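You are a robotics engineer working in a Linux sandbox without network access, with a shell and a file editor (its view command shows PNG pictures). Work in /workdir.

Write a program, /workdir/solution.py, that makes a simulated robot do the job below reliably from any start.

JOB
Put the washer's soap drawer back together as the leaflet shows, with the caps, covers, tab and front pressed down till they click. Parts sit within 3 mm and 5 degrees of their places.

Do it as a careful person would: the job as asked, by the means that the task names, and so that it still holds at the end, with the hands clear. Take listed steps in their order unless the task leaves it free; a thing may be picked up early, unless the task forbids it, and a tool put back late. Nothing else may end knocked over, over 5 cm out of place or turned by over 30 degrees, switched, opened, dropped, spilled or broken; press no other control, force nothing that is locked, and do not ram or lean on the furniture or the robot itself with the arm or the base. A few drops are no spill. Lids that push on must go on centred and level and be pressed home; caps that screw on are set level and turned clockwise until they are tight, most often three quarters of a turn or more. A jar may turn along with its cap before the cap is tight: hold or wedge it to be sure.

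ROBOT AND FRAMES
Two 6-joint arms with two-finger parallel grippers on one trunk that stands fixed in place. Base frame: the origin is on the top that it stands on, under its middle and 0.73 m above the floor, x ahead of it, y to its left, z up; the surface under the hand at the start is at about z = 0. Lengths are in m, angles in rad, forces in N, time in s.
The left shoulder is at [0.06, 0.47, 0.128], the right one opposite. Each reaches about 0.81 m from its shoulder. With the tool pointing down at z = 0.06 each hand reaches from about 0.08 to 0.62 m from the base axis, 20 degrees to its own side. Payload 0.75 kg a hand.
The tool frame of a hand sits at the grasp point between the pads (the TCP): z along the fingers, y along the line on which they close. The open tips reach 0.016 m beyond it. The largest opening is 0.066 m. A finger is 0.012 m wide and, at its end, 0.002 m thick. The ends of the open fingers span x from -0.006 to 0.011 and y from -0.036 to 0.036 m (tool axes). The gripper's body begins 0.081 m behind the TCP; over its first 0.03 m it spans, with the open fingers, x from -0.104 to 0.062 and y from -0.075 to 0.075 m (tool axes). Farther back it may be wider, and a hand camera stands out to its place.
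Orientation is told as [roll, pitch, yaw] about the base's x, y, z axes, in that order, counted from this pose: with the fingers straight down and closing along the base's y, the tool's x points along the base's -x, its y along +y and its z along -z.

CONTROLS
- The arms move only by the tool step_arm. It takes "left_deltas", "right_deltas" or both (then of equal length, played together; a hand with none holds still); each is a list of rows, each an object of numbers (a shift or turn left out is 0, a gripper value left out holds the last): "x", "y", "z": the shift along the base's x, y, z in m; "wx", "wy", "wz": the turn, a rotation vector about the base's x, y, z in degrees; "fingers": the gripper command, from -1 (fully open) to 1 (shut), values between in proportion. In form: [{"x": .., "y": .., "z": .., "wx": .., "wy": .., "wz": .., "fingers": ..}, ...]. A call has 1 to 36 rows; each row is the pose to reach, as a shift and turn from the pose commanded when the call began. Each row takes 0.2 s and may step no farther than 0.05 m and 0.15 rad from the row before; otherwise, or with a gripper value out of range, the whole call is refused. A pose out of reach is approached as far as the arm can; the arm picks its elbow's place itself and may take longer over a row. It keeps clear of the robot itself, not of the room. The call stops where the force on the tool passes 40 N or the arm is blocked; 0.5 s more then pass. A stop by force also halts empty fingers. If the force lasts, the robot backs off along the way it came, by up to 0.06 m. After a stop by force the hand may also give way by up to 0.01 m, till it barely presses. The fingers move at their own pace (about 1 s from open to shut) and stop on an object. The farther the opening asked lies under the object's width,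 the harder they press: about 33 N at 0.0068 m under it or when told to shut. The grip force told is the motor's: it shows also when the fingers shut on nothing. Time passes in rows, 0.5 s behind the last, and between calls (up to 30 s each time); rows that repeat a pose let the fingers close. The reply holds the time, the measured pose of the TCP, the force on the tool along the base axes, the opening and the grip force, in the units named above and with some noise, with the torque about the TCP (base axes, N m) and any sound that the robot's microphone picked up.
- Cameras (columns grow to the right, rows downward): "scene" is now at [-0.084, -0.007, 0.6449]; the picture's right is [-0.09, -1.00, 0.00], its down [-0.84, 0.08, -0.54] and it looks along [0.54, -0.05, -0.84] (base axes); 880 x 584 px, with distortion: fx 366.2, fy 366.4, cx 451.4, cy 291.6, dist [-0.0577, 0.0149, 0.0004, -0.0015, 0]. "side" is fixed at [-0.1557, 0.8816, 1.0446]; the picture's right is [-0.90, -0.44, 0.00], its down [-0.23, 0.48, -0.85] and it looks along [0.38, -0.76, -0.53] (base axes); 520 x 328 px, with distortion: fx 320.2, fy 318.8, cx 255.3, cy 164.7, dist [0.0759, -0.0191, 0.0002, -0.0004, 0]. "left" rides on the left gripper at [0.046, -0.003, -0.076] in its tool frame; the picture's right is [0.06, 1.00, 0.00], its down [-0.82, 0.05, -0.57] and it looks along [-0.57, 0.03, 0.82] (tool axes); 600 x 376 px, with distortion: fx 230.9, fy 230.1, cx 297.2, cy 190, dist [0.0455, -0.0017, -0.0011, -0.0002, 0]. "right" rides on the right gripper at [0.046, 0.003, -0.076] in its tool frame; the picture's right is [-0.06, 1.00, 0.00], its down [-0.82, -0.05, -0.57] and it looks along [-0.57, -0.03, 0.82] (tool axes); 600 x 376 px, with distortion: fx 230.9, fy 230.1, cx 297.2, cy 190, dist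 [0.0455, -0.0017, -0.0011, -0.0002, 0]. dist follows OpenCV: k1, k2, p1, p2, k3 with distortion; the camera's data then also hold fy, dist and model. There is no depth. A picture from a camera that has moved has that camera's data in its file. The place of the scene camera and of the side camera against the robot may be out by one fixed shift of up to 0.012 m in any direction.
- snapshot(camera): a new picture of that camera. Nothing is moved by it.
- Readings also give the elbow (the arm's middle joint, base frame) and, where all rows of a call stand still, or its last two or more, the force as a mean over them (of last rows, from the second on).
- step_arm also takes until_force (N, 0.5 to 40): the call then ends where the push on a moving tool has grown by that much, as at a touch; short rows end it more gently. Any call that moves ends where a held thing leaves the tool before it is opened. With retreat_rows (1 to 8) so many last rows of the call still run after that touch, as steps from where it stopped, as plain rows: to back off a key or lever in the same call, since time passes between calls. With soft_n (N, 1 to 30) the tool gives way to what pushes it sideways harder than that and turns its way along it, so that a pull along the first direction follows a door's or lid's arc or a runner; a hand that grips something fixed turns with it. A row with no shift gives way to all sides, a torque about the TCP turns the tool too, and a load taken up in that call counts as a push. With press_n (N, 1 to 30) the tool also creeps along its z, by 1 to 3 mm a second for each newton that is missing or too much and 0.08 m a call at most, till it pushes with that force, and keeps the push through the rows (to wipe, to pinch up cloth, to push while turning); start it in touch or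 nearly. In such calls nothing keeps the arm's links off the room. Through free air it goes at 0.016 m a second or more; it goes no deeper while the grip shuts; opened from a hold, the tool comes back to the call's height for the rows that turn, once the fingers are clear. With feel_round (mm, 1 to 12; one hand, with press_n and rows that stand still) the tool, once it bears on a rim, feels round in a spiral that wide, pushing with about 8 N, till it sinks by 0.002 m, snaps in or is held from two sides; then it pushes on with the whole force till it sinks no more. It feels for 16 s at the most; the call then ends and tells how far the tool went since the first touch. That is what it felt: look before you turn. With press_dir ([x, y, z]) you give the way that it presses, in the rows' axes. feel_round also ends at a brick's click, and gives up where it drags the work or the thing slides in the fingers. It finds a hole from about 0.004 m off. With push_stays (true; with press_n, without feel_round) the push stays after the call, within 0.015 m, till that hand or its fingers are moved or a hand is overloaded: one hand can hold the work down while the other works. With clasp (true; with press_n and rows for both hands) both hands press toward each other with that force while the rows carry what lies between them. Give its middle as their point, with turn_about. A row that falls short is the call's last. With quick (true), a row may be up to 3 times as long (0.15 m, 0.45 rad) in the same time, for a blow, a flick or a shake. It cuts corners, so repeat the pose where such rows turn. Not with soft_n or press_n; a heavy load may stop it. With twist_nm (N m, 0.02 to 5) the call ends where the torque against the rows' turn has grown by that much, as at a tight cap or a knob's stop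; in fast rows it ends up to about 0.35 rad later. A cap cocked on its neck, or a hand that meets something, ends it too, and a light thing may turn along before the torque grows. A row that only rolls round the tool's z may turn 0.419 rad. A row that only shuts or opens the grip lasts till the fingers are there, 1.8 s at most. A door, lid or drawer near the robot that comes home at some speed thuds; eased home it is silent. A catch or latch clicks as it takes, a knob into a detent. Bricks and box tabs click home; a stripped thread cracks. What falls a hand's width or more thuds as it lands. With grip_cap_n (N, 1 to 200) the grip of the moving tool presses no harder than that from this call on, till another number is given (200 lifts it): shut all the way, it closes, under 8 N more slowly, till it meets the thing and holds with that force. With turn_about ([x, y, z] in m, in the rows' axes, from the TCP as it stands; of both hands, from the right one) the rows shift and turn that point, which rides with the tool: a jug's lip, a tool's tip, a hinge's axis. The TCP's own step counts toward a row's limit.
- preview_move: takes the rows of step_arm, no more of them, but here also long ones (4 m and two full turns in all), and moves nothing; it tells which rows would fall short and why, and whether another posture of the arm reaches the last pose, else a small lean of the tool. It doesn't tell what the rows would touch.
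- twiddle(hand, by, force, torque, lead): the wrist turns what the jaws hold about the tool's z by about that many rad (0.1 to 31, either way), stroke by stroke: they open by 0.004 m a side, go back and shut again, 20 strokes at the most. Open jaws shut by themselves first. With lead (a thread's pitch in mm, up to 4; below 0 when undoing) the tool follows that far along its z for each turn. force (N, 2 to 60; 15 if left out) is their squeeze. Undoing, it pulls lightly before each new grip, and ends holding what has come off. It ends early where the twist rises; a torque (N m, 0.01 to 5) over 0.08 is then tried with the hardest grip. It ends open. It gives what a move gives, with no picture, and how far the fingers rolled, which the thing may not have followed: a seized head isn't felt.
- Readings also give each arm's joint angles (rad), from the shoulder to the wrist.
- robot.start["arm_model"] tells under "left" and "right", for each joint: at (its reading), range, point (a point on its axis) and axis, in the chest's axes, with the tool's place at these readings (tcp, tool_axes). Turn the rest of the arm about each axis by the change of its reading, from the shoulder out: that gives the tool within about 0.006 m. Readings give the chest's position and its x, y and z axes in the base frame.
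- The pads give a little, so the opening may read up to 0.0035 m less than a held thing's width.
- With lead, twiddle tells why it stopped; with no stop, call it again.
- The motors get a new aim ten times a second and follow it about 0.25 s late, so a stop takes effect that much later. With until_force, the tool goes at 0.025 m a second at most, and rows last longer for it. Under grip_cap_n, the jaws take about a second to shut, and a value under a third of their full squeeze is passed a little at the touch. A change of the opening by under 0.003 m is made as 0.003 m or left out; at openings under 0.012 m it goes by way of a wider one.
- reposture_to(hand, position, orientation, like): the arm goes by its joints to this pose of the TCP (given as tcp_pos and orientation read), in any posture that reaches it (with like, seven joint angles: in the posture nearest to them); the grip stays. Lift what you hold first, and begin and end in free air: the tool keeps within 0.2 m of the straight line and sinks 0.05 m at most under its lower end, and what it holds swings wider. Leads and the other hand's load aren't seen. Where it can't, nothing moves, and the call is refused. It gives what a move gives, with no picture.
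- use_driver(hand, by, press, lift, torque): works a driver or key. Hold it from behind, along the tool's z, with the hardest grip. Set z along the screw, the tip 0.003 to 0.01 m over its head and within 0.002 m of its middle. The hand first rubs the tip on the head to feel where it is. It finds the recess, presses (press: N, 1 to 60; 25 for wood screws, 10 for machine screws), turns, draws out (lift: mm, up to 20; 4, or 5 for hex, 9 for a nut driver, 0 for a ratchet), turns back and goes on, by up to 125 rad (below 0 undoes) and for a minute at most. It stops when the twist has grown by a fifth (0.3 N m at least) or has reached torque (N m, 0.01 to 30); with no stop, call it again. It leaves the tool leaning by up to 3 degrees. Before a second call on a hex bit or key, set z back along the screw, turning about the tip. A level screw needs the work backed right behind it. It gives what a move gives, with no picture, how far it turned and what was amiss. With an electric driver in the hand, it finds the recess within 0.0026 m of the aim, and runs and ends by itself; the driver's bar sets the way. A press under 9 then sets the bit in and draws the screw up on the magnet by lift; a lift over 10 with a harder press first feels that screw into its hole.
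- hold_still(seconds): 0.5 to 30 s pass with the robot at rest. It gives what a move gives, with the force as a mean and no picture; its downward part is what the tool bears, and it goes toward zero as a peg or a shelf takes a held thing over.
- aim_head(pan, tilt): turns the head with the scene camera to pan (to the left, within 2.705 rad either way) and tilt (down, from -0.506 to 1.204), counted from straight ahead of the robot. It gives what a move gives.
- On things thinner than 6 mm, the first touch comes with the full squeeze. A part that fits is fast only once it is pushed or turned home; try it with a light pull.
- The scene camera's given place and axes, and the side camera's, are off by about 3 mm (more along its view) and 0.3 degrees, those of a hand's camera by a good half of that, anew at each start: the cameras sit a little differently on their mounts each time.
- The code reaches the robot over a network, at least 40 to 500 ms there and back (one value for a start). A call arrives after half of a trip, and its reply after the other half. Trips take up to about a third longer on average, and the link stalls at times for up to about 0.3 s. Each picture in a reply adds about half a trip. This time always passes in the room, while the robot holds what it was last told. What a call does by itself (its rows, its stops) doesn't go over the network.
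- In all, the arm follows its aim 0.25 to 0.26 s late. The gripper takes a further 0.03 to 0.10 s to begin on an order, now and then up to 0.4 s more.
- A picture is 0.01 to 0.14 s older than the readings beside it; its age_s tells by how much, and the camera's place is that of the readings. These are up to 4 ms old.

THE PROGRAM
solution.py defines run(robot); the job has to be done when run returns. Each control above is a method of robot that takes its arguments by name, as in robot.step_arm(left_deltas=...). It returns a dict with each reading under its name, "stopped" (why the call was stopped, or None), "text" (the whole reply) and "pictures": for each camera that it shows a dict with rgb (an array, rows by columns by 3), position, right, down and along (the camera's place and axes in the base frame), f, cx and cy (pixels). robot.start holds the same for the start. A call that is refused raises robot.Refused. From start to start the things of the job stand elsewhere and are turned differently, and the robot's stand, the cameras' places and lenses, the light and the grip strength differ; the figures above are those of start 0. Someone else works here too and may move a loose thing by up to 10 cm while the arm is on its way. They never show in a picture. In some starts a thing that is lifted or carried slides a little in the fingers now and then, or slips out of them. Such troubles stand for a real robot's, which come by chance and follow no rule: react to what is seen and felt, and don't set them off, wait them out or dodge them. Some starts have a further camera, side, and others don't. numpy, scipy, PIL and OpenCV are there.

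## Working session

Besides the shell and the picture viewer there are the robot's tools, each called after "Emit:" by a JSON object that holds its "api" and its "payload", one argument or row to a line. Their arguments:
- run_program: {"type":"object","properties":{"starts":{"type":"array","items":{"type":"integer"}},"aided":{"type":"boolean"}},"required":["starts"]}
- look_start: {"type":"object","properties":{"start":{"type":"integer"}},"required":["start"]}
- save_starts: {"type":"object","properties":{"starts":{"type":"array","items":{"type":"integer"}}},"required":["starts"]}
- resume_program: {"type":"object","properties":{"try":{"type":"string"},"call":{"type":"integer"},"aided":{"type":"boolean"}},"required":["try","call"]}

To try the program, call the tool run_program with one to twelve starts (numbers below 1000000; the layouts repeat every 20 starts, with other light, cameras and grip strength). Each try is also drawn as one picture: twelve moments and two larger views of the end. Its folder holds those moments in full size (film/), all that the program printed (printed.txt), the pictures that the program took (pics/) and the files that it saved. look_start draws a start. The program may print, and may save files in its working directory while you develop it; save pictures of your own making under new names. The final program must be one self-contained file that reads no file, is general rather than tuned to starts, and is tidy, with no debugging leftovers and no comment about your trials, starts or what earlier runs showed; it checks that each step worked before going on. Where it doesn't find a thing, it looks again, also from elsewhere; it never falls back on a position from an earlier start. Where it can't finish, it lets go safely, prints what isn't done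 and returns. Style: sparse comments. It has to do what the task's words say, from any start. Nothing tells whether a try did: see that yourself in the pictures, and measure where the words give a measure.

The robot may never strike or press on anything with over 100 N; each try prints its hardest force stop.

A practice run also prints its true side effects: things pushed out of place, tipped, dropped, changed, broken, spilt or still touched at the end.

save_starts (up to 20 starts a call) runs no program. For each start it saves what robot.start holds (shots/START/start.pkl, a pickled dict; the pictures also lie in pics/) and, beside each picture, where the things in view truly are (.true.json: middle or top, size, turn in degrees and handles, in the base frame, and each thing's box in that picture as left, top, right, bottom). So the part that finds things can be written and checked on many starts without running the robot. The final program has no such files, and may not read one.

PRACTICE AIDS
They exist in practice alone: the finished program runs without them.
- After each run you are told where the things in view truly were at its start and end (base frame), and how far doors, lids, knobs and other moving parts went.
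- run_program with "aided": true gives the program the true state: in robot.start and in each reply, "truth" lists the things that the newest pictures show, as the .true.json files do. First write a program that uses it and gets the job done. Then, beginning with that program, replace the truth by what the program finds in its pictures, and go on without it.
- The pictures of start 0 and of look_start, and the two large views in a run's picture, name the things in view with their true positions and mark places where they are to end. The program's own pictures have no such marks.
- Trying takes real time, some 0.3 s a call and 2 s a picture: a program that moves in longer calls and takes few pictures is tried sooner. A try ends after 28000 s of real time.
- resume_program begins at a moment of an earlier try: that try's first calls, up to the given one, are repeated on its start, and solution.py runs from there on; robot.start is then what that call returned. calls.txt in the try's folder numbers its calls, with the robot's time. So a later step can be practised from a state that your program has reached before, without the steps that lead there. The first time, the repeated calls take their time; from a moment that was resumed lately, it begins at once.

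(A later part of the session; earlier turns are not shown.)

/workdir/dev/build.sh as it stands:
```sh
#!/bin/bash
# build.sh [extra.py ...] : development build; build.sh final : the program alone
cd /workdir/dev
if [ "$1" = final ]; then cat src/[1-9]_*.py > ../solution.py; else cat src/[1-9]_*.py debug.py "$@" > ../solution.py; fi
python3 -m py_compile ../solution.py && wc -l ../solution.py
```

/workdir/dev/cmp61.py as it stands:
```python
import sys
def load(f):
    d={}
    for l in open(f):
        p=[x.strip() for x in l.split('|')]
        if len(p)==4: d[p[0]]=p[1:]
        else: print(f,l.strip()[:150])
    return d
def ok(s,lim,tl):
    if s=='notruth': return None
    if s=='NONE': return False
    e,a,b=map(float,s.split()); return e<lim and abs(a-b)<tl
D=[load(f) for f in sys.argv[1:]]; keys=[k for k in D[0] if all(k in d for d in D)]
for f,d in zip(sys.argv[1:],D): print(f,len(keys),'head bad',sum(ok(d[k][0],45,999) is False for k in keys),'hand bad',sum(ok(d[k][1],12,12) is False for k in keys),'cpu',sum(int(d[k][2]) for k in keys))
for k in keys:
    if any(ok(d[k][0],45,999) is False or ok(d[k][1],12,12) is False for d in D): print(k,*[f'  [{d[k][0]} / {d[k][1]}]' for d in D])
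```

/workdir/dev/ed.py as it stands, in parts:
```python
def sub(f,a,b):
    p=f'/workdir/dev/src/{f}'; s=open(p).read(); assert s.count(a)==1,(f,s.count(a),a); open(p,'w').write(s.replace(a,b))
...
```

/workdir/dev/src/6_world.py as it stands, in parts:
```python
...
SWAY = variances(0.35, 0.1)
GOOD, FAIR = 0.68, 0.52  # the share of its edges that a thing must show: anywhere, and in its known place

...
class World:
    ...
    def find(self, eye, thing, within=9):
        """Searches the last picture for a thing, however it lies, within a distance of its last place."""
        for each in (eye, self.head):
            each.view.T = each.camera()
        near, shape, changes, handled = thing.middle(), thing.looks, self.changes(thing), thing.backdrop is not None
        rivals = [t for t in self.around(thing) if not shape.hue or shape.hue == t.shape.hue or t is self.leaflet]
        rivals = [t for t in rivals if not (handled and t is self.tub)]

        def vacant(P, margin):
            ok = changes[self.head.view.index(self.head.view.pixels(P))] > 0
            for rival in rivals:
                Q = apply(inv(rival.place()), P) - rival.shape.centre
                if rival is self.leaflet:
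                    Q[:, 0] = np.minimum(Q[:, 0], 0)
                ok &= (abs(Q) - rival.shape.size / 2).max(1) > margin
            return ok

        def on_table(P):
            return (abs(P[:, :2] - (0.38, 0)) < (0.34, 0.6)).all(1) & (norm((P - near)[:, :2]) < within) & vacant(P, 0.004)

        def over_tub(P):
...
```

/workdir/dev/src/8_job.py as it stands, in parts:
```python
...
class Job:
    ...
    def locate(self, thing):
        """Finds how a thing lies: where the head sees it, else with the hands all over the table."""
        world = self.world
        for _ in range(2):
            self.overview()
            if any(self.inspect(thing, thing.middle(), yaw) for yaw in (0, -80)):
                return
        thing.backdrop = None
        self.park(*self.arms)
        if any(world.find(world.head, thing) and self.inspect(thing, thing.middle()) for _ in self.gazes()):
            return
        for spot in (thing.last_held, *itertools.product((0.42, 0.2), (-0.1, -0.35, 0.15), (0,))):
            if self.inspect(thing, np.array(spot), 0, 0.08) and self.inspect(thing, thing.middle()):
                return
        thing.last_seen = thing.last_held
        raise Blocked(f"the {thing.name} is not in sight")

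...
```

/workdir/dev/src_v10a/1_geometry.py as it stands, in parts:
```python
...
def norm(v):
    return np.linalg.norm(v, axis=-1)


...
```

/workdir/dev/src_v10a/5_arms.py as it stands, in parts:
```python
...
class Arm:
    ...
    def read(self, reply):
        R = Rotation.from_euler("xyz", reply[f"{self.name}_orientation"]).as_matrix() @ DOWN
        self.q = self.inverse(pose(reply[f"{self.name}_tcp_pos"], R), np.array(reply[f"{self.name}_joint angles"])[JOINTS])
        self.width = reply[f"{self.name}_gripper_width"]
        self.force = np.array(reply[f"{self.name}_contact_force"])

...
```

View /workdir/runs/032_start2008/film.png

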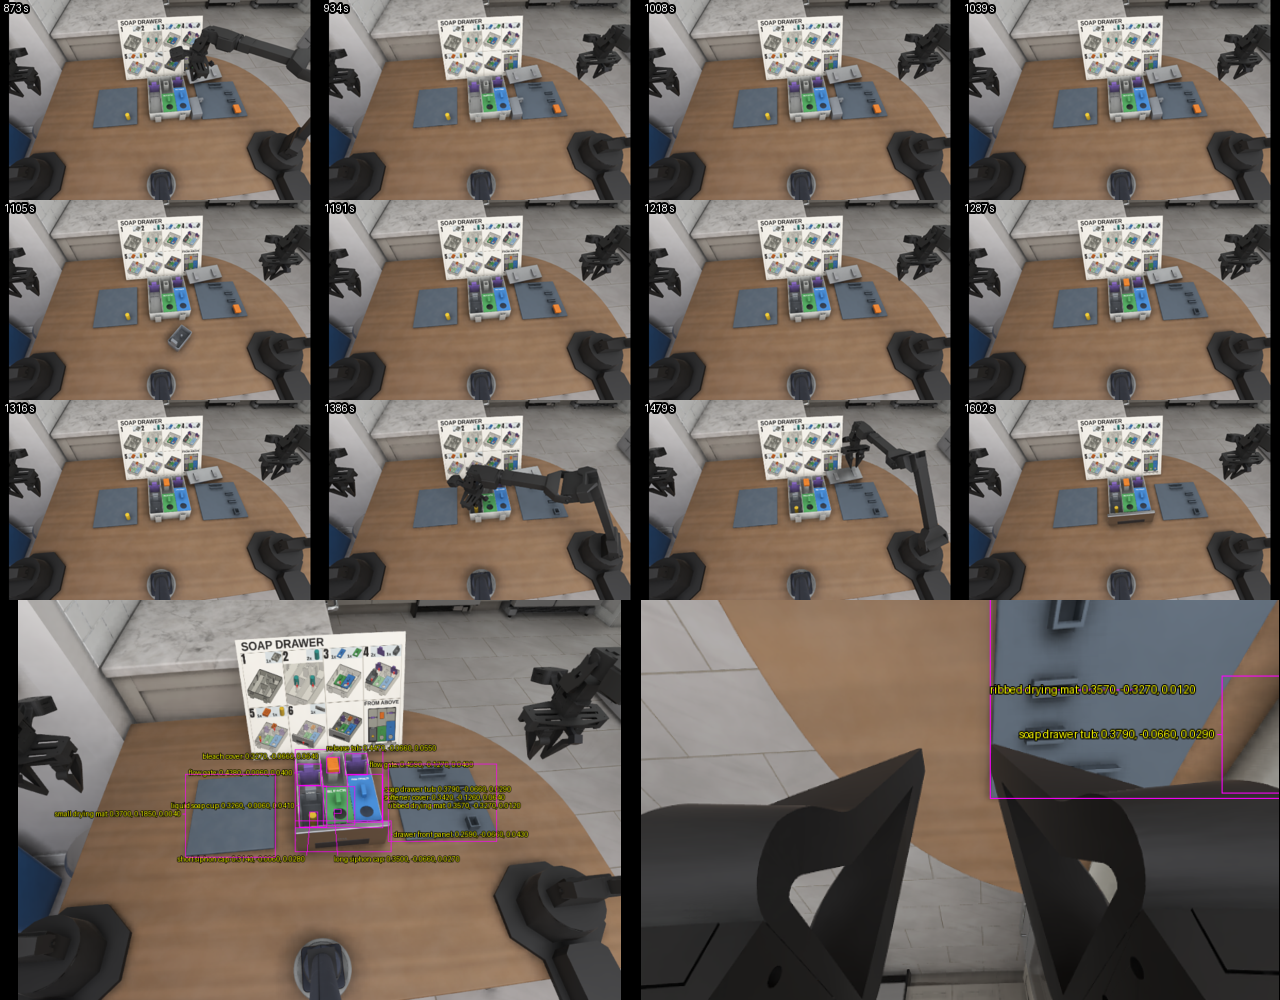

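```bash
cd /workdir; cp -r dev/src dev/src_v10; dev/build.sh final; cp solution.py dev/final_v10.py; grep -n -i "truth\|debug\|open(\|pickle\|start [0-9]\|trial" solution.py; python3 -m pyflakes solution.py 2>&1 | head; awk 'length>130' solution.py | wc -l; ls runs | sed 's/.*start//' | sort -n | uniq | tr '\n' ' '
```

```text
1846 ../solution.py
python3.13: No module named pyflakes
1
0 1 2 3 4 7 8 12 20 21 22 23 24 25 26 27 28 29 30 31 32 33 34 35 36 37 38 39 40 41 42 43 44 45 46 47 49 51 53 60 80 100 101 102 103 104 105 106 107 108 109 1000 1002 1004 1005 1007 1008 1012 1014 1016 1017 1018 1020 1021 1022 1023 1026 1027 1029 1030 1031 1032 1035 1037 1038 1041 1042 1043 1046 1049 1051 1054 1055 1061 1063 1066 1068 1069 1070 1071 1073 1075 1079 1080 1081 1083 1086 1088 1089 1090 1091 1093 1095 1099 2000 2001 2002 2003 2004 2005 2006 2007 2008 2009 2010 2011 2012 2013 2014 2015 2016 2017 2018 2019 
```

Emit:
{"api": "run_program", "payload": {
  "starts": [110,111,112,113,114,115,116,117,118,119]
}}

```text
start 110: the program ran to its end; ended at 1022 s after 518 calls; force stops 0; side effects: none; picture: runs/033_start110/film.png
truly, at the start (base frame, m): soap drawer tub middle [0.375, -0.065, 0.029], turned -90.0 degrees; flow gate middle [0.396, -0.382, 0.044], turned -89.0 degrees; flow gate middle [0.349, -0.383, 0.044], turned -89.0 degrees; liquid soap cup middle [0.322, -0.269, 0.045], turned -89.0 degrees; long siphon cap middle [0.292, 0.245, 0.029], turned -90.0 degrees; bleach cover middle [0.405, 0.233, 0.021], turned -90.0 degrees; long siphon cap middle [0.292, 0.185, 0.029], turned -90.0 degrees; softener cover middle [0.405, 0.137, 0.021], turned -90.0 degrees; short siphon cap middle [0.292, 0.125, 0.026], turned -90.0 degrees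; release tab middle [0.287, -0.384, 0.024], turned -89.0 degrees; drawer front panel middle [0.452, -0.289, 0.049], turned -89.0 degrees; small drying mat middle [0.37, 0.185, 0.004], turned -90.0 degrees; ribbed drying mat middle [0.368, -0.328, 0.012], turned -89.0 degrees; soap drawer leaflet middle [0.609, -0.047, 0.133], turned -89.0 degrees
truly, at the end (base frame, m): soap drawer tub middle [0.376, -0.068, 0.029], turned -90.0 degrees; flow gate middle [0.434, -0.008, 0.04], turned -90.0 degrees; flow gate middle [0.457, -0.129, 0.04], turned -90.0 degrees; liquid soap cup middle [0.323, -0.008, 0.041], turned -90.0 degrees; long siphon cap middle [0.347, -0.068, 0.027], turned -143.0 degrees; bleach cover middle [0.324, -0.068, 0.064], turned -90.0 degrees; long siphon cap middle [0.377, -0.128, 0.027], turned -145.0 degrees; softener cover middle [0.339, -0.128, 0.064], turned -90.0 degrees; short siphon cap middle [0.311, -0.008, 0.028], turned -93.0 degrees; release tab middle [0.444, -0.068, 0.055], turned -90.0 degrees; drawer front panel middle [0.256, -0.068, 0.043], turned -90.0 degrees; ribbed drying mat middle [0.353, -0.331, 0.012], turned -91.0 degrees; small drying mat middle [0.37, 0.185, 0.004], turned -90.0 degrees
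The soap drawer is together.

start 111: the program ran to its end; ended at 1044 s after 518 calls; force stops 0; side effects: none; picture: runs/033_start111/film.png
truly, at the start (base frame, m): soap drawer tub middle [0.375, -0.065, 0.029], turned -90.0 degrees; flow gate middle [0.391, -0.367, 0.044], turned -86.0 degrees; flow gate middle [0.345, -0.371, 0.044], turned -86.0 degrees; liquid soap cup middle [0.315, -0.258, 0.045], turned -86.0 degrees; long siphon cap middle [0.292, 0.245, 0.029], turned -90.0 degrees; bleach cover middle [0.405, 0.233, 0.021], turned -90.0 degrees; long siphon cap middle [0.292, 0.185, 0.029], turned -90.0 degrees; softener cover middle [0.405, 0.137, 0.021], turned -90.0 degrees; short siphon cap middle [0.292, 0.125, 0.026], turned -90.0 degrees; release tab middle [0.287, -0.375, 0.024], turned -86.0 degrees; drawer front panel middle [0.449, -0.308, 0.049], turned -86.0 degrees; small drying mat middle [0.37, 0.185, 0.004], turned -90.0 degrees; ribbed drying mat middle [0.364, -0.314, 0.012], turned -86.0 degrees; soap drawer leaflet middle [0.625, -0.027, 0.133], turned -87.0 degrees
truly, at the end (base frame, m): soap drawer tub middle [0.377, -0.069, 0.029], turned -91.0 degrees; flow gate middle [0.436, -0.009, 0.04], turned -91.0 degrees; flow gate middle [0.457, -0.131, 0.04], turned -91.0 degrees; liquid soap cup middle [0.325, -0.009, 0.041], turned -91.0 degrees; long siphon cap middle [0.377, -0.13, 0.027], turned -155.0 degrees; bleach cover middle [0.325, -0.069, 0.064], turned -90.0 degrees; long siphon cap middle [0.348, -0.069, 0.027], turned -133.0 degrees; softener cover middle [0.339, -0.129, 0.064], turned -91.0 degrees; short siphon cap middle [0.313, -0.009, 0.028], turned -86.0 degrees; release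 tab middle [0.445, -0.07, 0.055], turned -90.0 degrees; drawer front panel middle [0.257, -0.068, 0.043], turned -91.0 degrees; ribbed drying mat middle [0.345, -0.319, 0.012], turned -88.0 degrees; small drying mat middle [0.37, 0.185, 0.004], turned -90.0 degrees
The soap drawer is together.

start 112: the program ran to its end; ended at 1081 s after 557 calls; force stops 0; side effects: none; picture: runs/033_start112/film.png
truly, at the start (base frame, m): soap drawer tub middle [0.375, -0.065, 0.029], turned -90.0 degrees; flow gate middle [0.393, -0.38, 0.044], turned -90.0 degrees; flow gate middle [0.346, -0.38, 0.044], turned -90.0 degrees; liquid soap cup middle [0.325, -0.265, 0.045], turned -90.0 degrees; long siphon cap middle [0.292, 0.245, 0.029], turned -90.0 degrees; bleach cover middle [0.405, 0.233, 0.021], turned -90.0 degrees; long siphon cap middle [0.292, 0.185, 0.029], turned -90.0 degrees; softener cover middle [0.405, 0.137, 0.021], turned -90.0 degrees; short siphon cap middle [0.292, 0.125, 0.026], turned -90.0 degrees; release tab middle [0.288, -0.38, 0.024], turned -90.0 degrees; drawer front panel middle [0.455, -0.325, 0.049], turned -90.0 degrees; ribbed drying mat middle [0.37, -0.325, 0.012], turned -90.0 degrees; small drying mat middle [0.37, 0.185, 0.004], turned -90.0 degrees; soap drawer leaflet middle [0.627, -0.035, 0.133], turned -86.0 degrees
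truly, at the end (base frame, m): soap drawer tub middle [0.38, -0.068, 0.029], turned -91.0 degrees; flow gate middle [0.44, -0.009, 0.04], turned -91.0 degrees; flow gate middle [0.46, -0.13, 0.04], turned 89.0 degrees; liquid soap cup middle [0.33, -0.006, 0.041], turned -91.0 degrees; long siphon cap middle [0.38, -0.128, 0.027], turned -158.0 degrees; bleach cover middle [0.328, -0.067, 0.064], turned -91.0 degrees; long siphon cap middle [0.351, -0.067, 0.027], turned -135.0 degrees; softener cover middle [0.342, -0.127, 0.064], turned -91.0 degrees; short siphon cap middle [0.318, -0.006, 0.028], turned -85.0 degrees; release tab middle [0.448, -0.069, 0.055], turned -91.0 degrees; drawer front panel middle [0.26, -0.065, 0.043], turned -91.0 degrees; ribbed drying mat middle [0.35, -0.329, 0.012], turned -92.0 degrees; small drying mat middle [0.37, 0.185, 0.004], turned -90.0 degrees
The soap drawer is together.

start 113: the program ran to its end; ended at 984 s after 536 calls; force stops 0; side effects: none; picture: runs/033_start113/film.png
truly, at the start (base frame, m): soap drawer tub middle [0.375, -0.065, 0.029], turned -90.0 degrees; flow gate middle [0.393, -0.38, 0.044], turned -90.0 degrees; flow gate middle [0.346, -0.38, 0.044], turned -90.0 degrees; liquid soap cup middle [0.325, -0.265, 0.045], turned -90.0 degrees; long siphon cap middle [0.285, 0.265, 0.018], turned -153.0 degrees; bleach cover middle [0.405, 0.233, 0.021], turned -90.0 degrees; long siphon cap middle [0.292, 0.185, 0.029], turned -90.0 degrees; softener cover middle [0.405, 0.137, 0.021], turned -90.0 degrees; short siphon cap middle [0.292, 0.125, 0.026], turned -90.0 degrees; release tab middle [0.288, -0.38, 0.024], turned -90.0 degrees; drawer front panel middle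 [0.455, -0.325, 0.049], turned -90.0 degrees; ribbed drying mat middle [0.37, -0.325, 0.012], turned -90.0 degrees; small drying mat middle [0.37, 0.185, 0.004], turned -90.0 degrees; soap drawer leaflet middle [0.62, -0.025, 0.133], turned -93.0 degrees
truly, at the end (base frame, m): soap drawer tub middle [0.38, -0.071, 0.029], turned -90.0 degrees; flow gate middle [0.461, -0.131, 0.04], turned -90.0 degrees; flow gate middle [0.438, -0.01, 0.04], turned -90.0 degrees; liquid soap cup middle [0.327, -0.012, 0.041], turned -90.0 degrees; long siphon cap middle [0.351, -0.072, 0.027], turned 5.0 degrees; bleach cover middle [0.328, -0.072, 0.064], turned -90.0 degrees; long siphon cap middle [0.381, -0.132, 0.027], turned -145.0 degrees; softener cover middle [0.343, -0.132, 0.064], turned -90.0 degrees; short siphon cap middle [0.315, -0.012, 0.028], turned -85.0 degrees; release tab middle [0.448, -0.071, 0.055], turned -90.0 degrees; drawer front panel middle [0.26, -0.072, 0.043], turned -90.0 degrees; ribbed drying mat middle [0.353, -0.329, 0.012], turned -92.0 degrees; small drying mat middle [0.37, 0.185, 0.004], turned -90.0 degrees
The soap drawer is together.

start 114: the program ran to its end; ended at 1290 s after 601 calls; force stops 0; side effects: none; picture: runs/033_start114/film.png
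truly, at the start (base frame, m): soap drawer tub middle [0.375, -0.065, 0.029], turned -90.0 degrees; flow gate middle [0.393, -0.38, 0.044], turned -90.0 degrees; flow gate middle [0.346, -0.38, 0.044], turned -90.0 degrees; liquid soap cup middle [0.325, -0.265, 0.045], turned -90.0 degrees; long siphon cap middle [0.292, 0.245, 0.029], turned -90.0 degrees; bleach cover middle [0.405, 0.233, 0.021], turned -90.0 degrees; long siphon cap middle [0.292, 0.185, 0.029], turned -90.0 degrees; softener cover middle [0.405, 0.137, 0.021], turned -90.0 degrees; short siphon cap middle [0.292, 0.125, 0.026], turned -90.0 degrees; release tab middle [0.288, -0.38, 0.024], turned -90.0 degrees; drawer front panel middle [0.454, -0.325, 0.049], turned -90.0 degrees; small drying mat middle [0.37, 0.185, 0.004], turned -90.0 degrees; ribbed drying mat middle [0.37, -0.325, 0.012], turned -90.0 degrees; soap drawer leaflet middle [0.618, -0.132, 0.133], turned -93.0 degrees
truly, at the end (base frame, m): soap drawer tub middle [0.378, -0.069, 0.029], turned -91.0 degrees; flow gate middle [0.458, -0.131, 0.04], turned -90.0 degrees; flow gate middle [0.333, -0.603, 0.005], turned 177.0 degrees; liquid soap cup middle [0.32, -0.265, 0.045], turned -91.0 degrees; long siphon cap middle [0.378, -0.129, 0.027], turned -155.0 degrees; bleach cover middle [0.326, -0.068, 0.064], turned -90.0 degrees; long siphon cap middle [0.349, -0.069, 0.027], turned -130.0 degrees; softener cover middle [0.34, -0.129, 0.064], turned -91.0 degrees; short siphon cap middle [0.292, 0.125, 0.026], turned -90.0 degrees; release tab middle [0.28, -0.379, 0.024], turned -91.0 degrees; drawer front panel middle [0.447, -0.328, 0.049], turned -91.0 degrees; ribbed drying mat middle [0.363, -0.326, 0.012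], turned -91.0 degrees; small drying mat middle [0.37, 0.185, 0.004], turned -90.0 degrees; soap drawer leaflet middle [0.618, -0.132, 0.133], turned -93.0 degrees
Stopped: the left gate is not in sight.
Not fitted: left gate, liquid cup, release tab, short cap, front panel.

start 115: the program ran to its end; ended at 1170 s after 577 calls; force stops 0; side effects: none; picture: runs/033_start115/film.png
truly, at the start (base frame, m): soap drawer tub middle [0.375, -0.065, 0.029], turned -90.0 degrees; flow gate middle [0.396, -0.365, 0.044], turned -82.0 degrees; flow gate middle [0.35, -0.372, 0.044], turned -82.0 degrees; liquid soap cup middle [0.313, -0.261, 0.045], turned -82.0 degrees; long siphon cap middle [0.292, 0.245, 0.029], turned -90.0 degrees; bleach cover middle [0.405, 0.233, 0.021], turned -90.0 degrees; long siphon cap middle [0.292, 0.185, 0.029], turned -90.0 degrees; softener cover middle [0.405, 0.137, 0.021], turned -90.0 degrees; short siphon cap middle [0.292, 0.125, 0.026], turned -90.0 degrees; release tab middle [0.292, -0.38, 0.024], turned -82.0 degrees; drawer front panel middle [0.449, -0.302, 0.049], turned -82.0 degrees; small drying mat middle [0.37, 0.185, 0.004], turned -90.0 degrees; ribbed drying mat middle [0.365, -0.314, 0.012], turned -82.0 degrees; soap drawer leaflet middle [0.621, -0.068, 0.133], turned -92.0 degrees
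truly, at the end (base frame, m): soap drawer tub middle [0.375, -0.069, 0.029], turned -90.0 degrees; flow gate middle [0.455, -0.131, 0.04], turned -90.0 degrees; flow gate middle [0.433, -0.009, 0.04], turned -90.0 degrees; liquid soap cup middle [0.322, -0.009, 0.041], turned -90.0 degrees; long siphon cap middle [0.346, -0.069, 0.027], turned -144.0 degrees; bleach cover middle [0.323, -0.069, 0.064], turned -90.0 degrees; long siphon cap middle [0.375, -0.13, 0.027], turned -153.0 degrees; softener cover middle [0.337, -0.129, 0.064], turned -90.0 degrees; short siphon cap middle [0.31, -0.009, 0.028], turned -88.0 degrees; release tab middle [0.443, -0.07, 0.055], turned -91.0 degrees; drawer front panel middle [0.255, -0.069, 0.043], turned -90.0 degrees; ribbed drying mat middle [0.351, -0.317, 0.012], turned -84.0 degrees; small drying mat middle [0.37, 0.185, 0.004], turned -90.0 degrees
The soap drawer is together.

start 116: the program ran to its end; ended at 1149 s after 541 calls; force stops 0; side effects: none; picture: runs/033_start116/film.png
truly, at the start (base frame, m): soap drawer tub middle [0.375, -0.065, 0.029], turned -90.0 degrees; flow gate middle [0.393, -0.38, 0.044], turned -90.0 degrees; flow gate middle [0.346, -0.38, 0.044], turned -90.0 degrees; liquid soap cup middle [0.325, -0.265, 0.045], turned -90.0 degrees; long siphon cap middle [0.292, 0.245, 0.029], turned -90.0 degrees; bleach cover middle [0.405, 0.233, 0.021], turned -90.0 degrees; long siphon cap middle [0.292, 0.185, 0.029], turned -90.0 degrees; softener cover middle [0.405, 0.137, 0.021], turned -90.0 degrees; short siphon cap middle [0.292, 0.125, 0.026], turned -90.0 degrees; release tab middle [0.288, -0.38, 0.024], turned -90.0 degrees; drawer front panel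 middle [0.454, -0.325, 0.049], turned -90.0 degrees; small drying mat middle [0.37, 0.185, 0.004], turned -90.0 degrees; ribbed drying mat middle [0.37, -0.325, 0.012], turned -90.0 degrees; soap drawer leaflet middle [0.631, -0.095, 0.133], turned -90.0 degrees
truly, at the end (base frame, m): soap drawer tub middle [0.379, -0.068, 0.029], turned -90.0 degrees; flow gate middle [0.438, -0.008, 0.04], turned -90.0 degrees; flow gate middle [0.46, -0.129, 0.04], turned -90.0 degrees; liquid soap cup middle [0.328, -0.008, 0.041], turned -90.0 degrees; long siphon cap middle [0.38, -0.128, 0.027], turned -159.0 degrees; bleach cover middle [0.327, -0.068, 0.064], turned -90.0 degrees; long siphon cap middle [0.35, -0.068, 0.027], turned -133.0 degrees; softener cover middle [0.342, -0.128, 0.064], turned -90.0 degrees; short siphon cap middle [0.316, -0.008, 0.028], turned -92.0 degrees; release tab middle [0.447, -0.068, 0.055], turned -89.0 degrees; drawer front panel middle [0.259, -0.068, 0.043], turned -90.0 degrees; ribbed drying mat middle [0.355, -0.329, 0.012], turned -91.0 degrees; small drying mat middle [0.37, 0.185, 0.004], turned -90.0 degrees
The soap drawer is together.

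start 117: the program ran to its end; ended at 1387 s after 598 calls; force stops 0; side effects: none; picture: runs/033_start117/film.png
truly, at the start (base frame, m): soap drawer tub middle [0.375, -0.065, 0.029], turned -90.0 degrees; flow gate middle [0.393, -0.38, 0.044], turned -90.0 degrees; flow gate middle [0.346, -0.38, 0.044], turned -90.0 degrees; liquid soap cup middle [0.325, -0.265, 0.045], turned -90.0 degrees; long siphon cap middle [0.292, 0.245, 0.029], turned -90.0 degrees; bleach cover middle [0.405, 0.233, 0.021], turned -90.0 degrees; long siphon cap middle [0.292, 0.185, 0.029], turned -90.0 degrees; softener cover middle [0.405, 0.137, 0.021], turned -90.0 degrees; short siphon cap middle [0.292, 0.125, 0.026], turned -90.0 degrees; release tab middle [0.288, -0.38, 0.024], turned -90.0 degrees; drawer front panel middle [0.454, -0.325, 0.049], turned -90.0 degrees; small drying mat middle [0.37, 0.185, 0.004], turned -90.0 degrees; ribbed drying mat middle [0.37, -0.325, 0.012], turned -90.0 degrees; soap drawer leaflet middle [0.618, 0.023, 0.133], turned -89.0 degrees
truly, at the end (base frame, m): soap drawer tub middle [0.378, -0.066, 0.029], turned -90.0 degrees; flow gate middle [0.437, -0.005, 0.04], turned -90.0 degrees; flow gate middle [0.459, -0.127, 0.04], turned -90.0 degrees; liquid soap cup middle [0.326, -0.006, 0.041], turned -90.0 degrees; long siphon cap middle [0.379, -0.126, 0.027], turned -157.0 degrees; bleach cover middle [0.326, -0.066, 0.064], turned -90.0 degrees; long siphon cap middle [0.349, -0.066, 0.027], turned -146.0 degrees; softener cover middle [0.341, -0.126, 0.064], turned -90.0 degrees; short siphon cap middle [0.314, -0.006, 0.028], turned -80.0 degrees; release tab middle [0.446, -0.066, 0.055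], turned -89.0 degrees; drawer front panel middle [0.258, -0.066, 0.043], turned -90.0 degrees; ribbed drying mat middle [0.354, -0.328, 0.012], turned -92.0 degrees; small drying mat middle [0.37, 0.185, 0.004], turned -90.0 degrees
The soap drawer is together.

start 118: the program ran to its end; ended at 1061 s after 556 calls; force stops 0; side effects: none; picture: runs/033_start118/film.png
truly, at the start (base frame, m): soap drawer tub middle [0.375, -0.065, 0.029], turned -90.0 degrees; flow gate middle [0.393, -0.38, 0.044], turned -90.0 degrees; flow gate middle [0.346, -0.38, 0.044], turned -90.0 degrees; liquid soap cup middle [0.325, -0.265, 0.045], turned -90.0 degrees; long siphon cap middle [0.292, 0.245, 0.029], turned -90.0 degrees; bleach cover middle [0.405, 0.233, 0.021], turned -90.0 degrees; long siphon cap middle [0.292, 0.185, 0.029], turned -90.0 degrees; softener cover middle [0.405, 0.137, 0.021], turned -90.0 degrees; short siphon cap middle [0.292, 0.125, 0.026], turned -90.0 degrees; release tab middle [0.288, -0.38, 0.024], turned -90.0 degrees; drawer front panel middle [0.454, -0.325, 0.049], turned -90.0 degrees; small drying mat middle [0.37, 0.185, 0.004], turned -90.0 degrees; ribbed drying mat middle [0.37, -0.325, 0.012], turned -90.0 degrees; soap drawer leaflet middle [0.611, -0.013, 0.133], turned -92.0 degrees
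truly, at the end (base frame, m): soap drawer tub middle [0.38, -0.07, 0.029], turned -90.0 degrees; flow gate middle [0.438, -0.01, 0.04], turned -90.0 degrees; flow gate middle [0.461, -0.131, 0.04], turned -90.0 degrees; liquid soap cup middle [0.328, -0.01, 0.041], turned -90.0 degrees; long siphon cap middle [0.351, -0.07, 0.027], turned -142.0 degrees; bleach cover middle [0.328, -0.07, 0.064], turned -90.0 degrees; long siphon cap middle [0.38, -0.13, 0.027], turned -154.0 degrees; softener cover middle [0.342, -0.13, 0.064], turned -90.0 degrees; short siphon cap middle [0.316, -0.01, 0.028], turned -82.0 degrees; release tab middle [0.448, -0.07, 0.055], turned -90.0 degrees; drawer front panel middle [0.26, -0.069, 0.043], turned -90.0 degrees; ribbed drying mat middle [0.35, -0.328, 0.012], turned -92.0 degrees; small drying mat middle [0.37, 0.185, 0.004], turned -90.0 degrees
The soap drawer is together.

start 119: the program ran to its end; ended at 937 s after 501 calls; force stops 0; side effects: none; picture: runs/033_start119/film.png
truly, at the start (base frame, m): soap drawer tub middle [0.375, -0.065, 0.029], turned -90.0 degrees; flow gate middle [0.393, -0.385, 0.044], turned -87.0 degrees; flow gate middle [0.346, -0.388, 0.044], turned -87.0 degrees; liquid soap cup middle [0.319, -0.274, 0.045], turned -87.0 degrees; long siphon cap middle [0.305, 0.238, 0.018], turned 35.0 degrees; bleach cover middle [0.405, 0.233, 0.021], turned -90.0 degrees; long siphon cap middle [0.292, 0.185, 0.029], turned -90.0 degrees; softener cover middle [0.405, 0.137, 0.021], turned -90.0 degrees; short siphon cap middle [0.292, 0.125, 0.026], turned -90.0 degrees; release tab middle [0.288, -0.391, 0.024], turned -87.0 degrees; drawer front panel middle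 [0.452, -0.327, 0.049], turned -87.0 degrees; small drying mat middle [0.37, 0.185, 0.004], turned -90.0 degrees; ribbed drying mat middle [0.367, -0.331, 0.012], turned -87.0 degrees; soap drawer leaflet middle [0.635, -0.037, 0.133], turned -92.0 degrees
truly, at the end (base frame, m): soap drawer tub middle [0.379, -0.07, 0.029], turned -91.0 degrees; flow gate middle [0.437, -0.01, 0.04], turned -91.0 degrees; flow gate middle [0.459, -0.131, 0.04], turned -91.0 degrees; liquid soap cup middle [0.327, -0.009, 0.041], turned -91.0 degrees; long siphon cap middle [0.379, -0.13, 0.027], turned -68.0 degrees; bleach cover middle [0.327, -0.069, 0.064], turned -91.0 degrees; long siphon cap middle [0.35, -0.069, 0.027], turned -128.0 degrees; softener cover middle [0.341, -0.13, 0.064], turned -91.0 degrees; short siphon cap middle [0.315, -0.009, 0.028], turned -93.0 degrees; release tab middle [0.446, -0.07, 0.055], turned -90.0 degrees; drawer front panel middle [0.259, -0.068, 0.043], turned -91.0 degrees; ribbed drying mat middle [0.353, -0.334, 0.012], turned -88.0 degrees; small drying mat middle [0.37, 0.185, 0.004], turned -90.0 degrees
The soap drawer is together.
```

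```bash
cd /workdir; ls runs/033_start114 runs/033_start114/film; ls runs/033_start114/pics | grep png | tail -52 | tr '\n' ' '; cat runs/033_start114/printed.txt
```

```text
runs/033_start114:
calls.txt
film
film.png
pics
printed.txt
solution.py

runs/033_start114/film:
00_0s.png
01_110s.png
02_209s.png
03_481s.png
04_645s.png
05_814s.png
06_920s.png
07_1020s.png
08_1062s.png
09_1150s.png
10_1218s.png
11_1290s.png
535_scene.png 537_right.png 539_right.png 541_scene.png 543_scene.png 545_right.png 547_scene.png 549_right.png 551_left.png 554_right.png 556_right.png 558_right.png 560_left.png 562_right.png 564_right.png 566_left.png 570_scene.png 572_right.png 574_right.png 576_scene.png 578_right.png 580_right.png 582_scene.png 584_right.png 586_scene.png 588_right.png 590_scene.png 593_left.png 596_right.png 598_right.png 600_left.png 602_right.png 604_right.png 606_left.png 610_scene.png 612_right.png 614_right.png 616_scene.png 618_right.png 620_right.png 622_scene.png 624_right.png 626_scene.png 628_right.png 630_scene.png 633_left.png 636_right.png 638_right.png 640_left.png 642_right.png 644_right.png 646_left.png Stopped: the left gate is not in sight.
Not fitted: left gate, liquid cup, release tab, short cap, front panel.
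```

View /workdir/runs/033_start114/film.png

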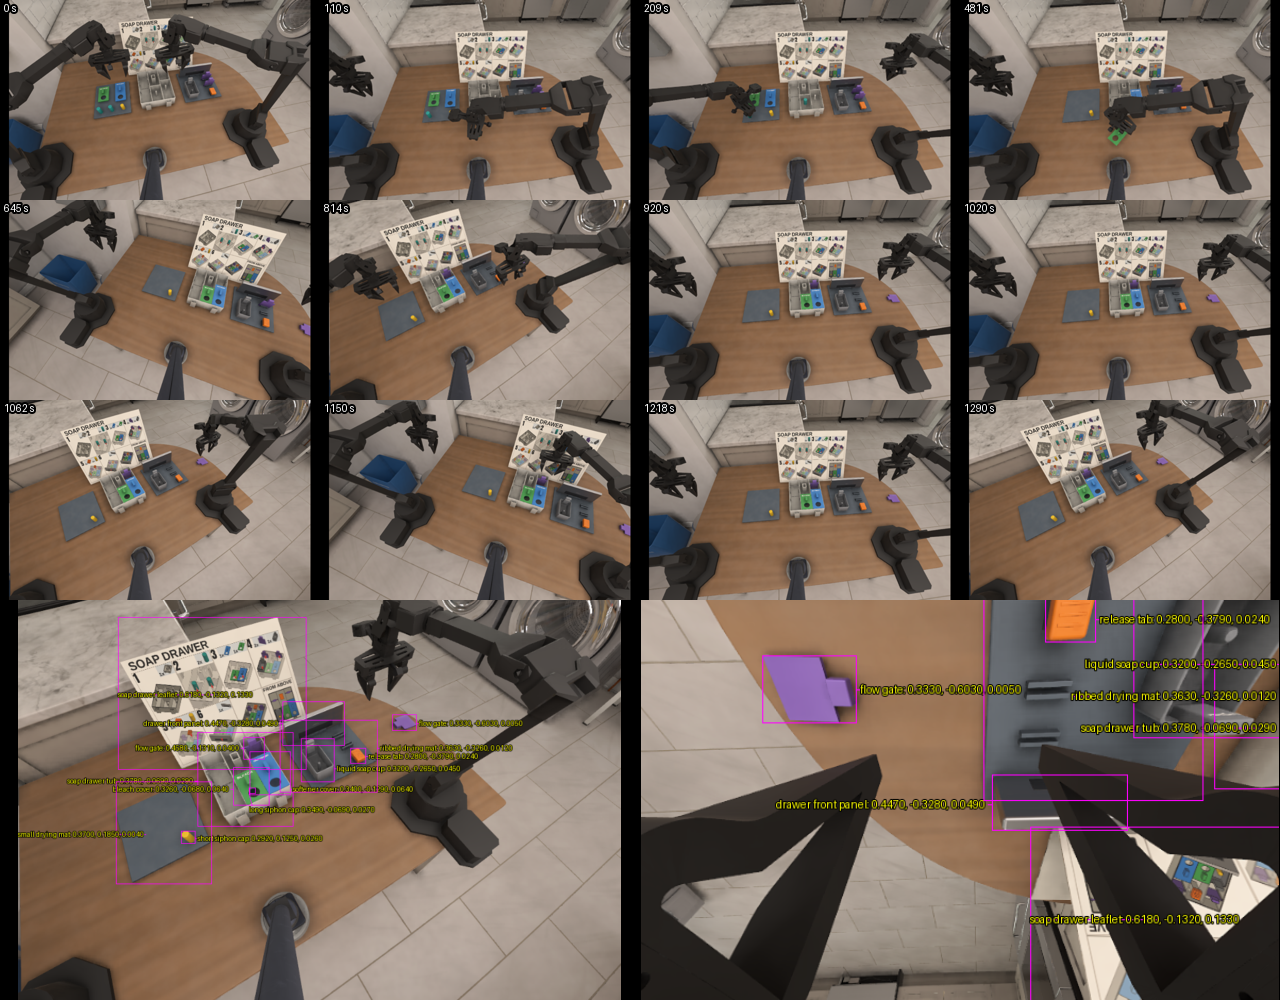

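```bash
cd /workdir; awk '$2>540 && $2<640' runs/033_start114/calls.txt | awk '{printf "%s:%s:%s ", $1,$2,substr($4,1,4)}'; echo; ls runs/033_start114/pics | grep png | awk -F_ '$1>335 && $1<420' | tr '\n' ' '
```

```text
278:541.8:step 279:542.0:snap 280:548.7:step 281:548.9:snap 282:550.6:step 283:552.9:step 284:555.2:step 285:557.5:step 286:557.7:snap 287:559.6:step 288:561.1:step 289:563.2:step 290:563.4:snap 291:565.7:step 292:570.1:step 293:570.3:snap 294:578.9:step 295:579.1:snap 296:594.5:step 297:594.7:snap 298:607.9:step 299:608.1:snap 300:611.7:step 301:611.9:snap 302:627.9:step 303:628.1:snap 
336_right.png 338_right.png 341_scene.png 343_right.png 345_right.png 348_scene.png 350_scene.png 352_right.png 354_right.png 357_right.png 362_right.png 365_left.png 366_right.png 370_left.png 371_right.png 390_left.png 391_right.png 396_scene.png 398_right.png 400_right.png 402_scene.png 404_right.png 406_right.png 408_scene.png 410_right.png 412_scene.png 414_right.png 416_scene.png 418_right.png 
```

```bash
cd /workdir; ls runs/033_start114/pics | grep png | awk -F_ '$1>295 && $1<345' | tr '\n' ' '; sed -n '300,352p' runs/033_start114/calls.txt | awk '{printf "%s:%s:%s ", $1,$2,substr($4,1,4)}'; python3 - <<'E'
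import cv2,glob,numpy as np,os
fs=[f for f in sorted(glob.glob('runs/033_start114/pics/*.png')) if 315<int(os.path.basename(f)[:3])<400]
ims=[]
for f in fs:
    im=cv2.resize(cv2.imread(f),(330,210)); cv2.putText(im,os.path.basename(f),(4,16),0,.55,(0,0,255),2); ims.append(im)
ims+=[ims[0]*0]*(-len(ims)%5)
cv2.imwrite('v/s114.png',np.vstack([np.hstack(ims[i:i+5]) for i in range(0,len(ims),5)]))
E
```

```text
297_left.png 298_right.png 317_scene.png 319_right.png 321_right.png 326_right.png 330_right.png 334_scene.png 336_right.png 338_right.png 341_scene.png 343_right.png 300:611.7:step 301:611.9:snap 302:627.9:step 303:628.1:snap 304:641.8:step 305:642.0:snap 306:644.6:aim_ 307:644.8:snap 308:647.8:step 309:648.0:snap 310:650.7:step 311:650.9:snap 312:652.5:step 313:654.9:step 314:655.1:snap 315:656.8:step 316:659.1:step 317:660.8:step 318:662.9:step 319:663.1:snap 320:667.5:step 321:673.6:step 322:673.9:snap 323:674.4:snap 324:676.9:step 325:679.2:step 326:679.5:snap 327:679.9:snap 328:682.5:step 329:684.8:step 330:687.1:step 331:689.4:step 332:691.7:step 333:694.1:step 334:696.4:step 335:697.7:step 336:699.2:step 337:700.7:step 338:702.2:step 339:703.7:step 340:705.2:step 341:706.6:step 342:707.9:step 343:709.0:step 344:710.3:step 345:712.0:step 346:712.2:snap 347:712.6:snap 348:719.1:step 349:723.1:step 350:724.6:aim_ 351:724.8:snap 352:730.1:step 
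```

View /workdir/v/s114.png

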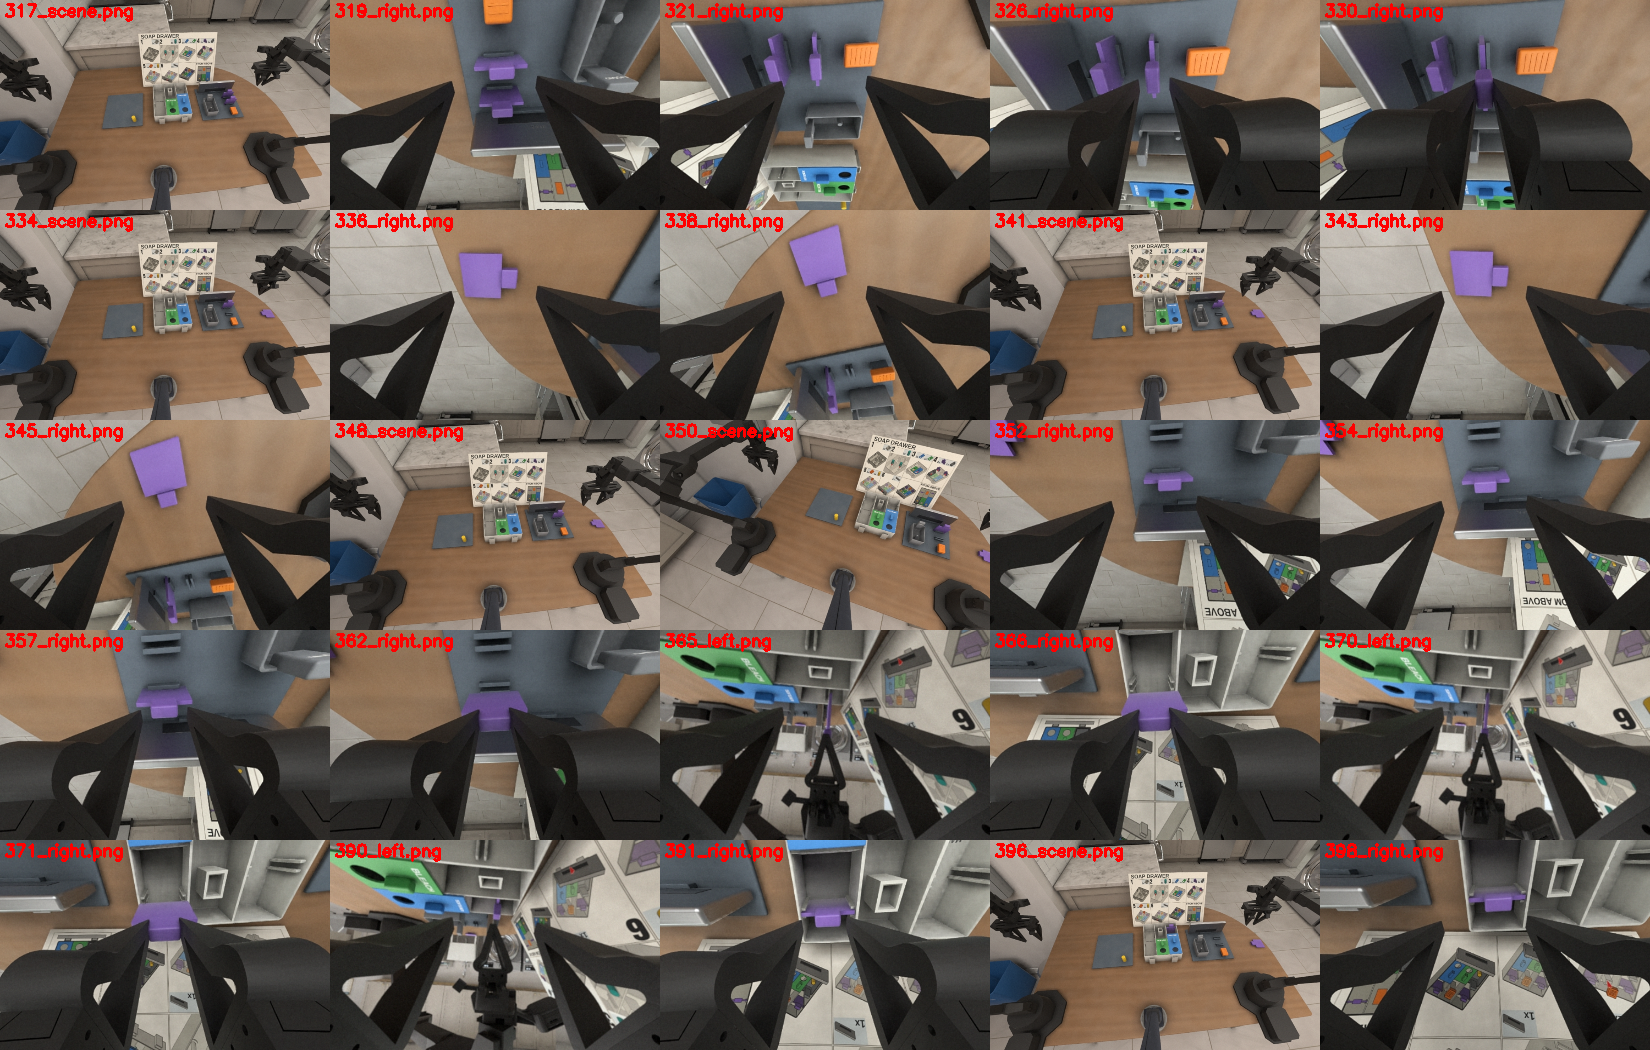

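```bash
cd /workdir; cat > /tmp/e5.py <<'E'
exec(open('/workdir/dev/ed.py').read())
sub('6_world.py','''        rivals = [t for t in rivals if not (handled and t is self.tub)]
''','''        rivals = [t for t in rivals if not (handled and t is self.tub)]
        low, high = ANYWHERE if shape.hue or handled else WORKPLACE
''')
sub('6_world.py','''            return (abs(P[:, :2] - (0.38, 0)) < (0.34, 0.6)).all(1) & (norm((P - near)[:, :2]) < within) & vacant(P, 0.004)
''','''            return ((P[:, :2] > low) & (P[:, :2] < high)).all(1) & (norm((P - near)[:, :2]) < within) & vacant(P, 0.004)
''')
sub('6_world.py','''GOOD, FAIR = 0.68, 0.52''','''WORKPLACE, ANYWHERE = ((0.04, -0.6), (0.72, 0.6)), ((-0.1, -0.85), (0.72, 0.85))  # grey things are like the floor
GOOD, FAIR = 0.68, 0.52''')
sub('8_job.py','(-0.1, -0.35, 0.15), (0,))','(-0.1, -0.35, 0.15, -0.6, 0.4), (0,))')
E
python3 /tmp/e5.py; export OMP_NUM_THREADS=1 OPENBLAS_NUM_THREADS=1; (python3 dev/t38.py src head > /tmp/reg_head2.txt 2>&1 &); (python3 dev/t61.py src 0 2 > /tmp/r_v11.txt 2>&1 &) ; sleep 1
```

```text
(no output)
```

Emit:
{"api": "save_starts", "payload": {
  "starts": [114]
}}

```text
shots/114: start.pkl, pics/000_scene.true.json, pics/000_right.true.json, pics/000_left.true.json, pics/000_side.true.json
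```

```bash
cd /workdir; python3 dev/mkresume.py 114 4; dev/build.sh x_resume.py
```

```text
1970 ../solution.py
```

Emit:
{"api": "resume_program", "payload": {
  "try": "033_start114",
  "call": 292,
  "aided": true
}}

```text
start 114: the program ran to its end; ended at 1204 s after 316 calls; force stops 0; side effects: none; picture: runs/035_start114/film.png
truly, at the start (base frame, m): soap drawer tub middle [0.375, -0.065, 0.029], turned -90.0 degrees; flow gate middle [0.393, -0.38, 0.044], turned -90.0 degrees; flow gate middle [0.346, -0.38, 0.044], turned -90.0 degrees; liquid soap cup middle [0.325, -0.265, 0.045], turned -90.0 degrees; long siphon cap middle [0.292, 0.245, 0.029], turned -90.0 degrees; bleach cover middle [0.405, 0.233, 0.021], turned -90.0 degrees; long siphon cap middle [0.292, 0.185, 0.029], turned -90.0 degrees; softener cover middle [0.405, 0.137, 0.021], turned -90.0 degrees; short siphon cap middle [0.292, 0.125, 0.026], turned -90.0 degrees; release tab middle [0.288, -0.38, 0.024], turned -90.0 degrees; drawer front panel middle [0.454, -0.325, 0.049], turned -90.0 degrees; small drying mat middle [0.37, 0.185, 0.004], turned -90.0 degrees; ribbed drying mat middle [0.37, -0.325, 0.012], turned -90.0 degrees; soap drawer leaflet middle [0.618, -0.132, 0.133], turned -93.0 degrees
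truly, at the end (base frame, m): soap drawer tub middle [0.378, -0.072, 0.029], turned -91.0 degrees; flow gate middle [0.458, -0.134, 0.04], turned -91.0 degrees; flow gate middle [0.437, -0.013, 0.04], turned 89.0 degrees; liquid soap cup middle [0.327, -0.012, 0.041], turned -91.0 degrees; long siphon cap middle [0.378, -0.133, 0.027], turned -155.0 degrees; bleach cover middle [0.326, -0.071, 0.064], turned -91.0 degrees; long siphon cap middle [0.349, -0.072, 0.027], turned -131.0 degrees; softener cover middle [0.34, -0.132, 0.064], turned -91.0 degrees; short siphon cap middle [0.315, -0.011, 0.028], turned -91.0 degrees; release tab middle [0.446, -0.073, 0.055], turned -90.0 degrees; drawer front panel middle [0.258, -0.07, 0.043], turned -91.0 degrees; ribbed drying mat middle [0.355, -0.328, 0.012], turned -91.0 degrees; small drying mat middle [0.37, 0.185, 0.004], turned -90.0 degrees
```

```bash
cd /workdir; python3 dev/sumry.py 035; pgrep -af "t61|t38"; cat /tmp/reg_head2.txt; python3 dev/cmp61.py /tmp/r_v10a.txt /tmp/r_v11.txt
```

```text
== 035_start114 1204s 32:right_gate:Rs | 70:left_gate:Rs(32) | 118:liquid_cup:Rs | 139:! the liquid cup did not go in | 142:liquid_cup:Rt | 163:liquid_cup:Rs | 201:release_tab:Rs | 227:snap | 238:NOTE top True 1.0 | 246:short_cap:Ls | 268:PRESS short cap | 277:snap | 294:front_panel:Rs | 310:snap | 316:END cpu 59.992986643
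0 [('front panel', 'e92 tilt 36/90')]; 1 []; 2 []; 3 []; 4 []; 5 [('leaflet', 'NONE')]; 6 []; 7 [('leaflet', 'NONE')]; 8 [('leaflet', 'NONE')]; 9 [('leaflet', 'NONE')]; 10 []; 11 []; 12 []; 13 []; 14 [('leaflet', 'NONE')]; 15 []; 16 [('leaflet', 'NONE')]; 17 [('leaflet', 'NONE')]; 18 [('leaflet', 'NONE')]; 19 [('leaflet', 'NONE')]; cpu 402.854200173
/tmp/r_v10a.txt done 105
/tmp/r_v11.txt done 105
/tmp/r_v10a.txt 53 head bad 4 hand bad 7 cpu 674
/tmp/r_v11.txt 53 head bad 4 hand bad 7 cpu 748
018_start1030 402 release tab   [54 90 105 / 4 106 105]   [54 90 105 / 4 106 105]
018_start1031 286 right gate   [13 4 3 / NONE]   [13 4 3 / NONE]
020_start1042 129 release tab   [NONE / NONE]   [NONE / NONE]
020_start1046 146 release tab   [53 0 31 / 8 31 31]   [53 0 31 / 8 31 31]
020_start1055 35 right gate   [21 99 3 / NONE]   [21 99 3 / NONE]
028_start2001 322 left gate   [25 37 33 / NONE]   [25 37 33 / NONE]
028_start2010 281 right gate   [13 3 4 / 72 131 4]   [13 3 4 / 72 131 4]
028_start2012 319 right gate   [39 97 3 / NONE]   [39 97 3 / NONE]
029_start2000 344 left gate   [46 43 98 / 1 100 98]   [46 43 98 / 1 100 98]
029_start2014 36 bleach cap   [7 90 90 / NONE]   [7 90 90 / NONE]
```

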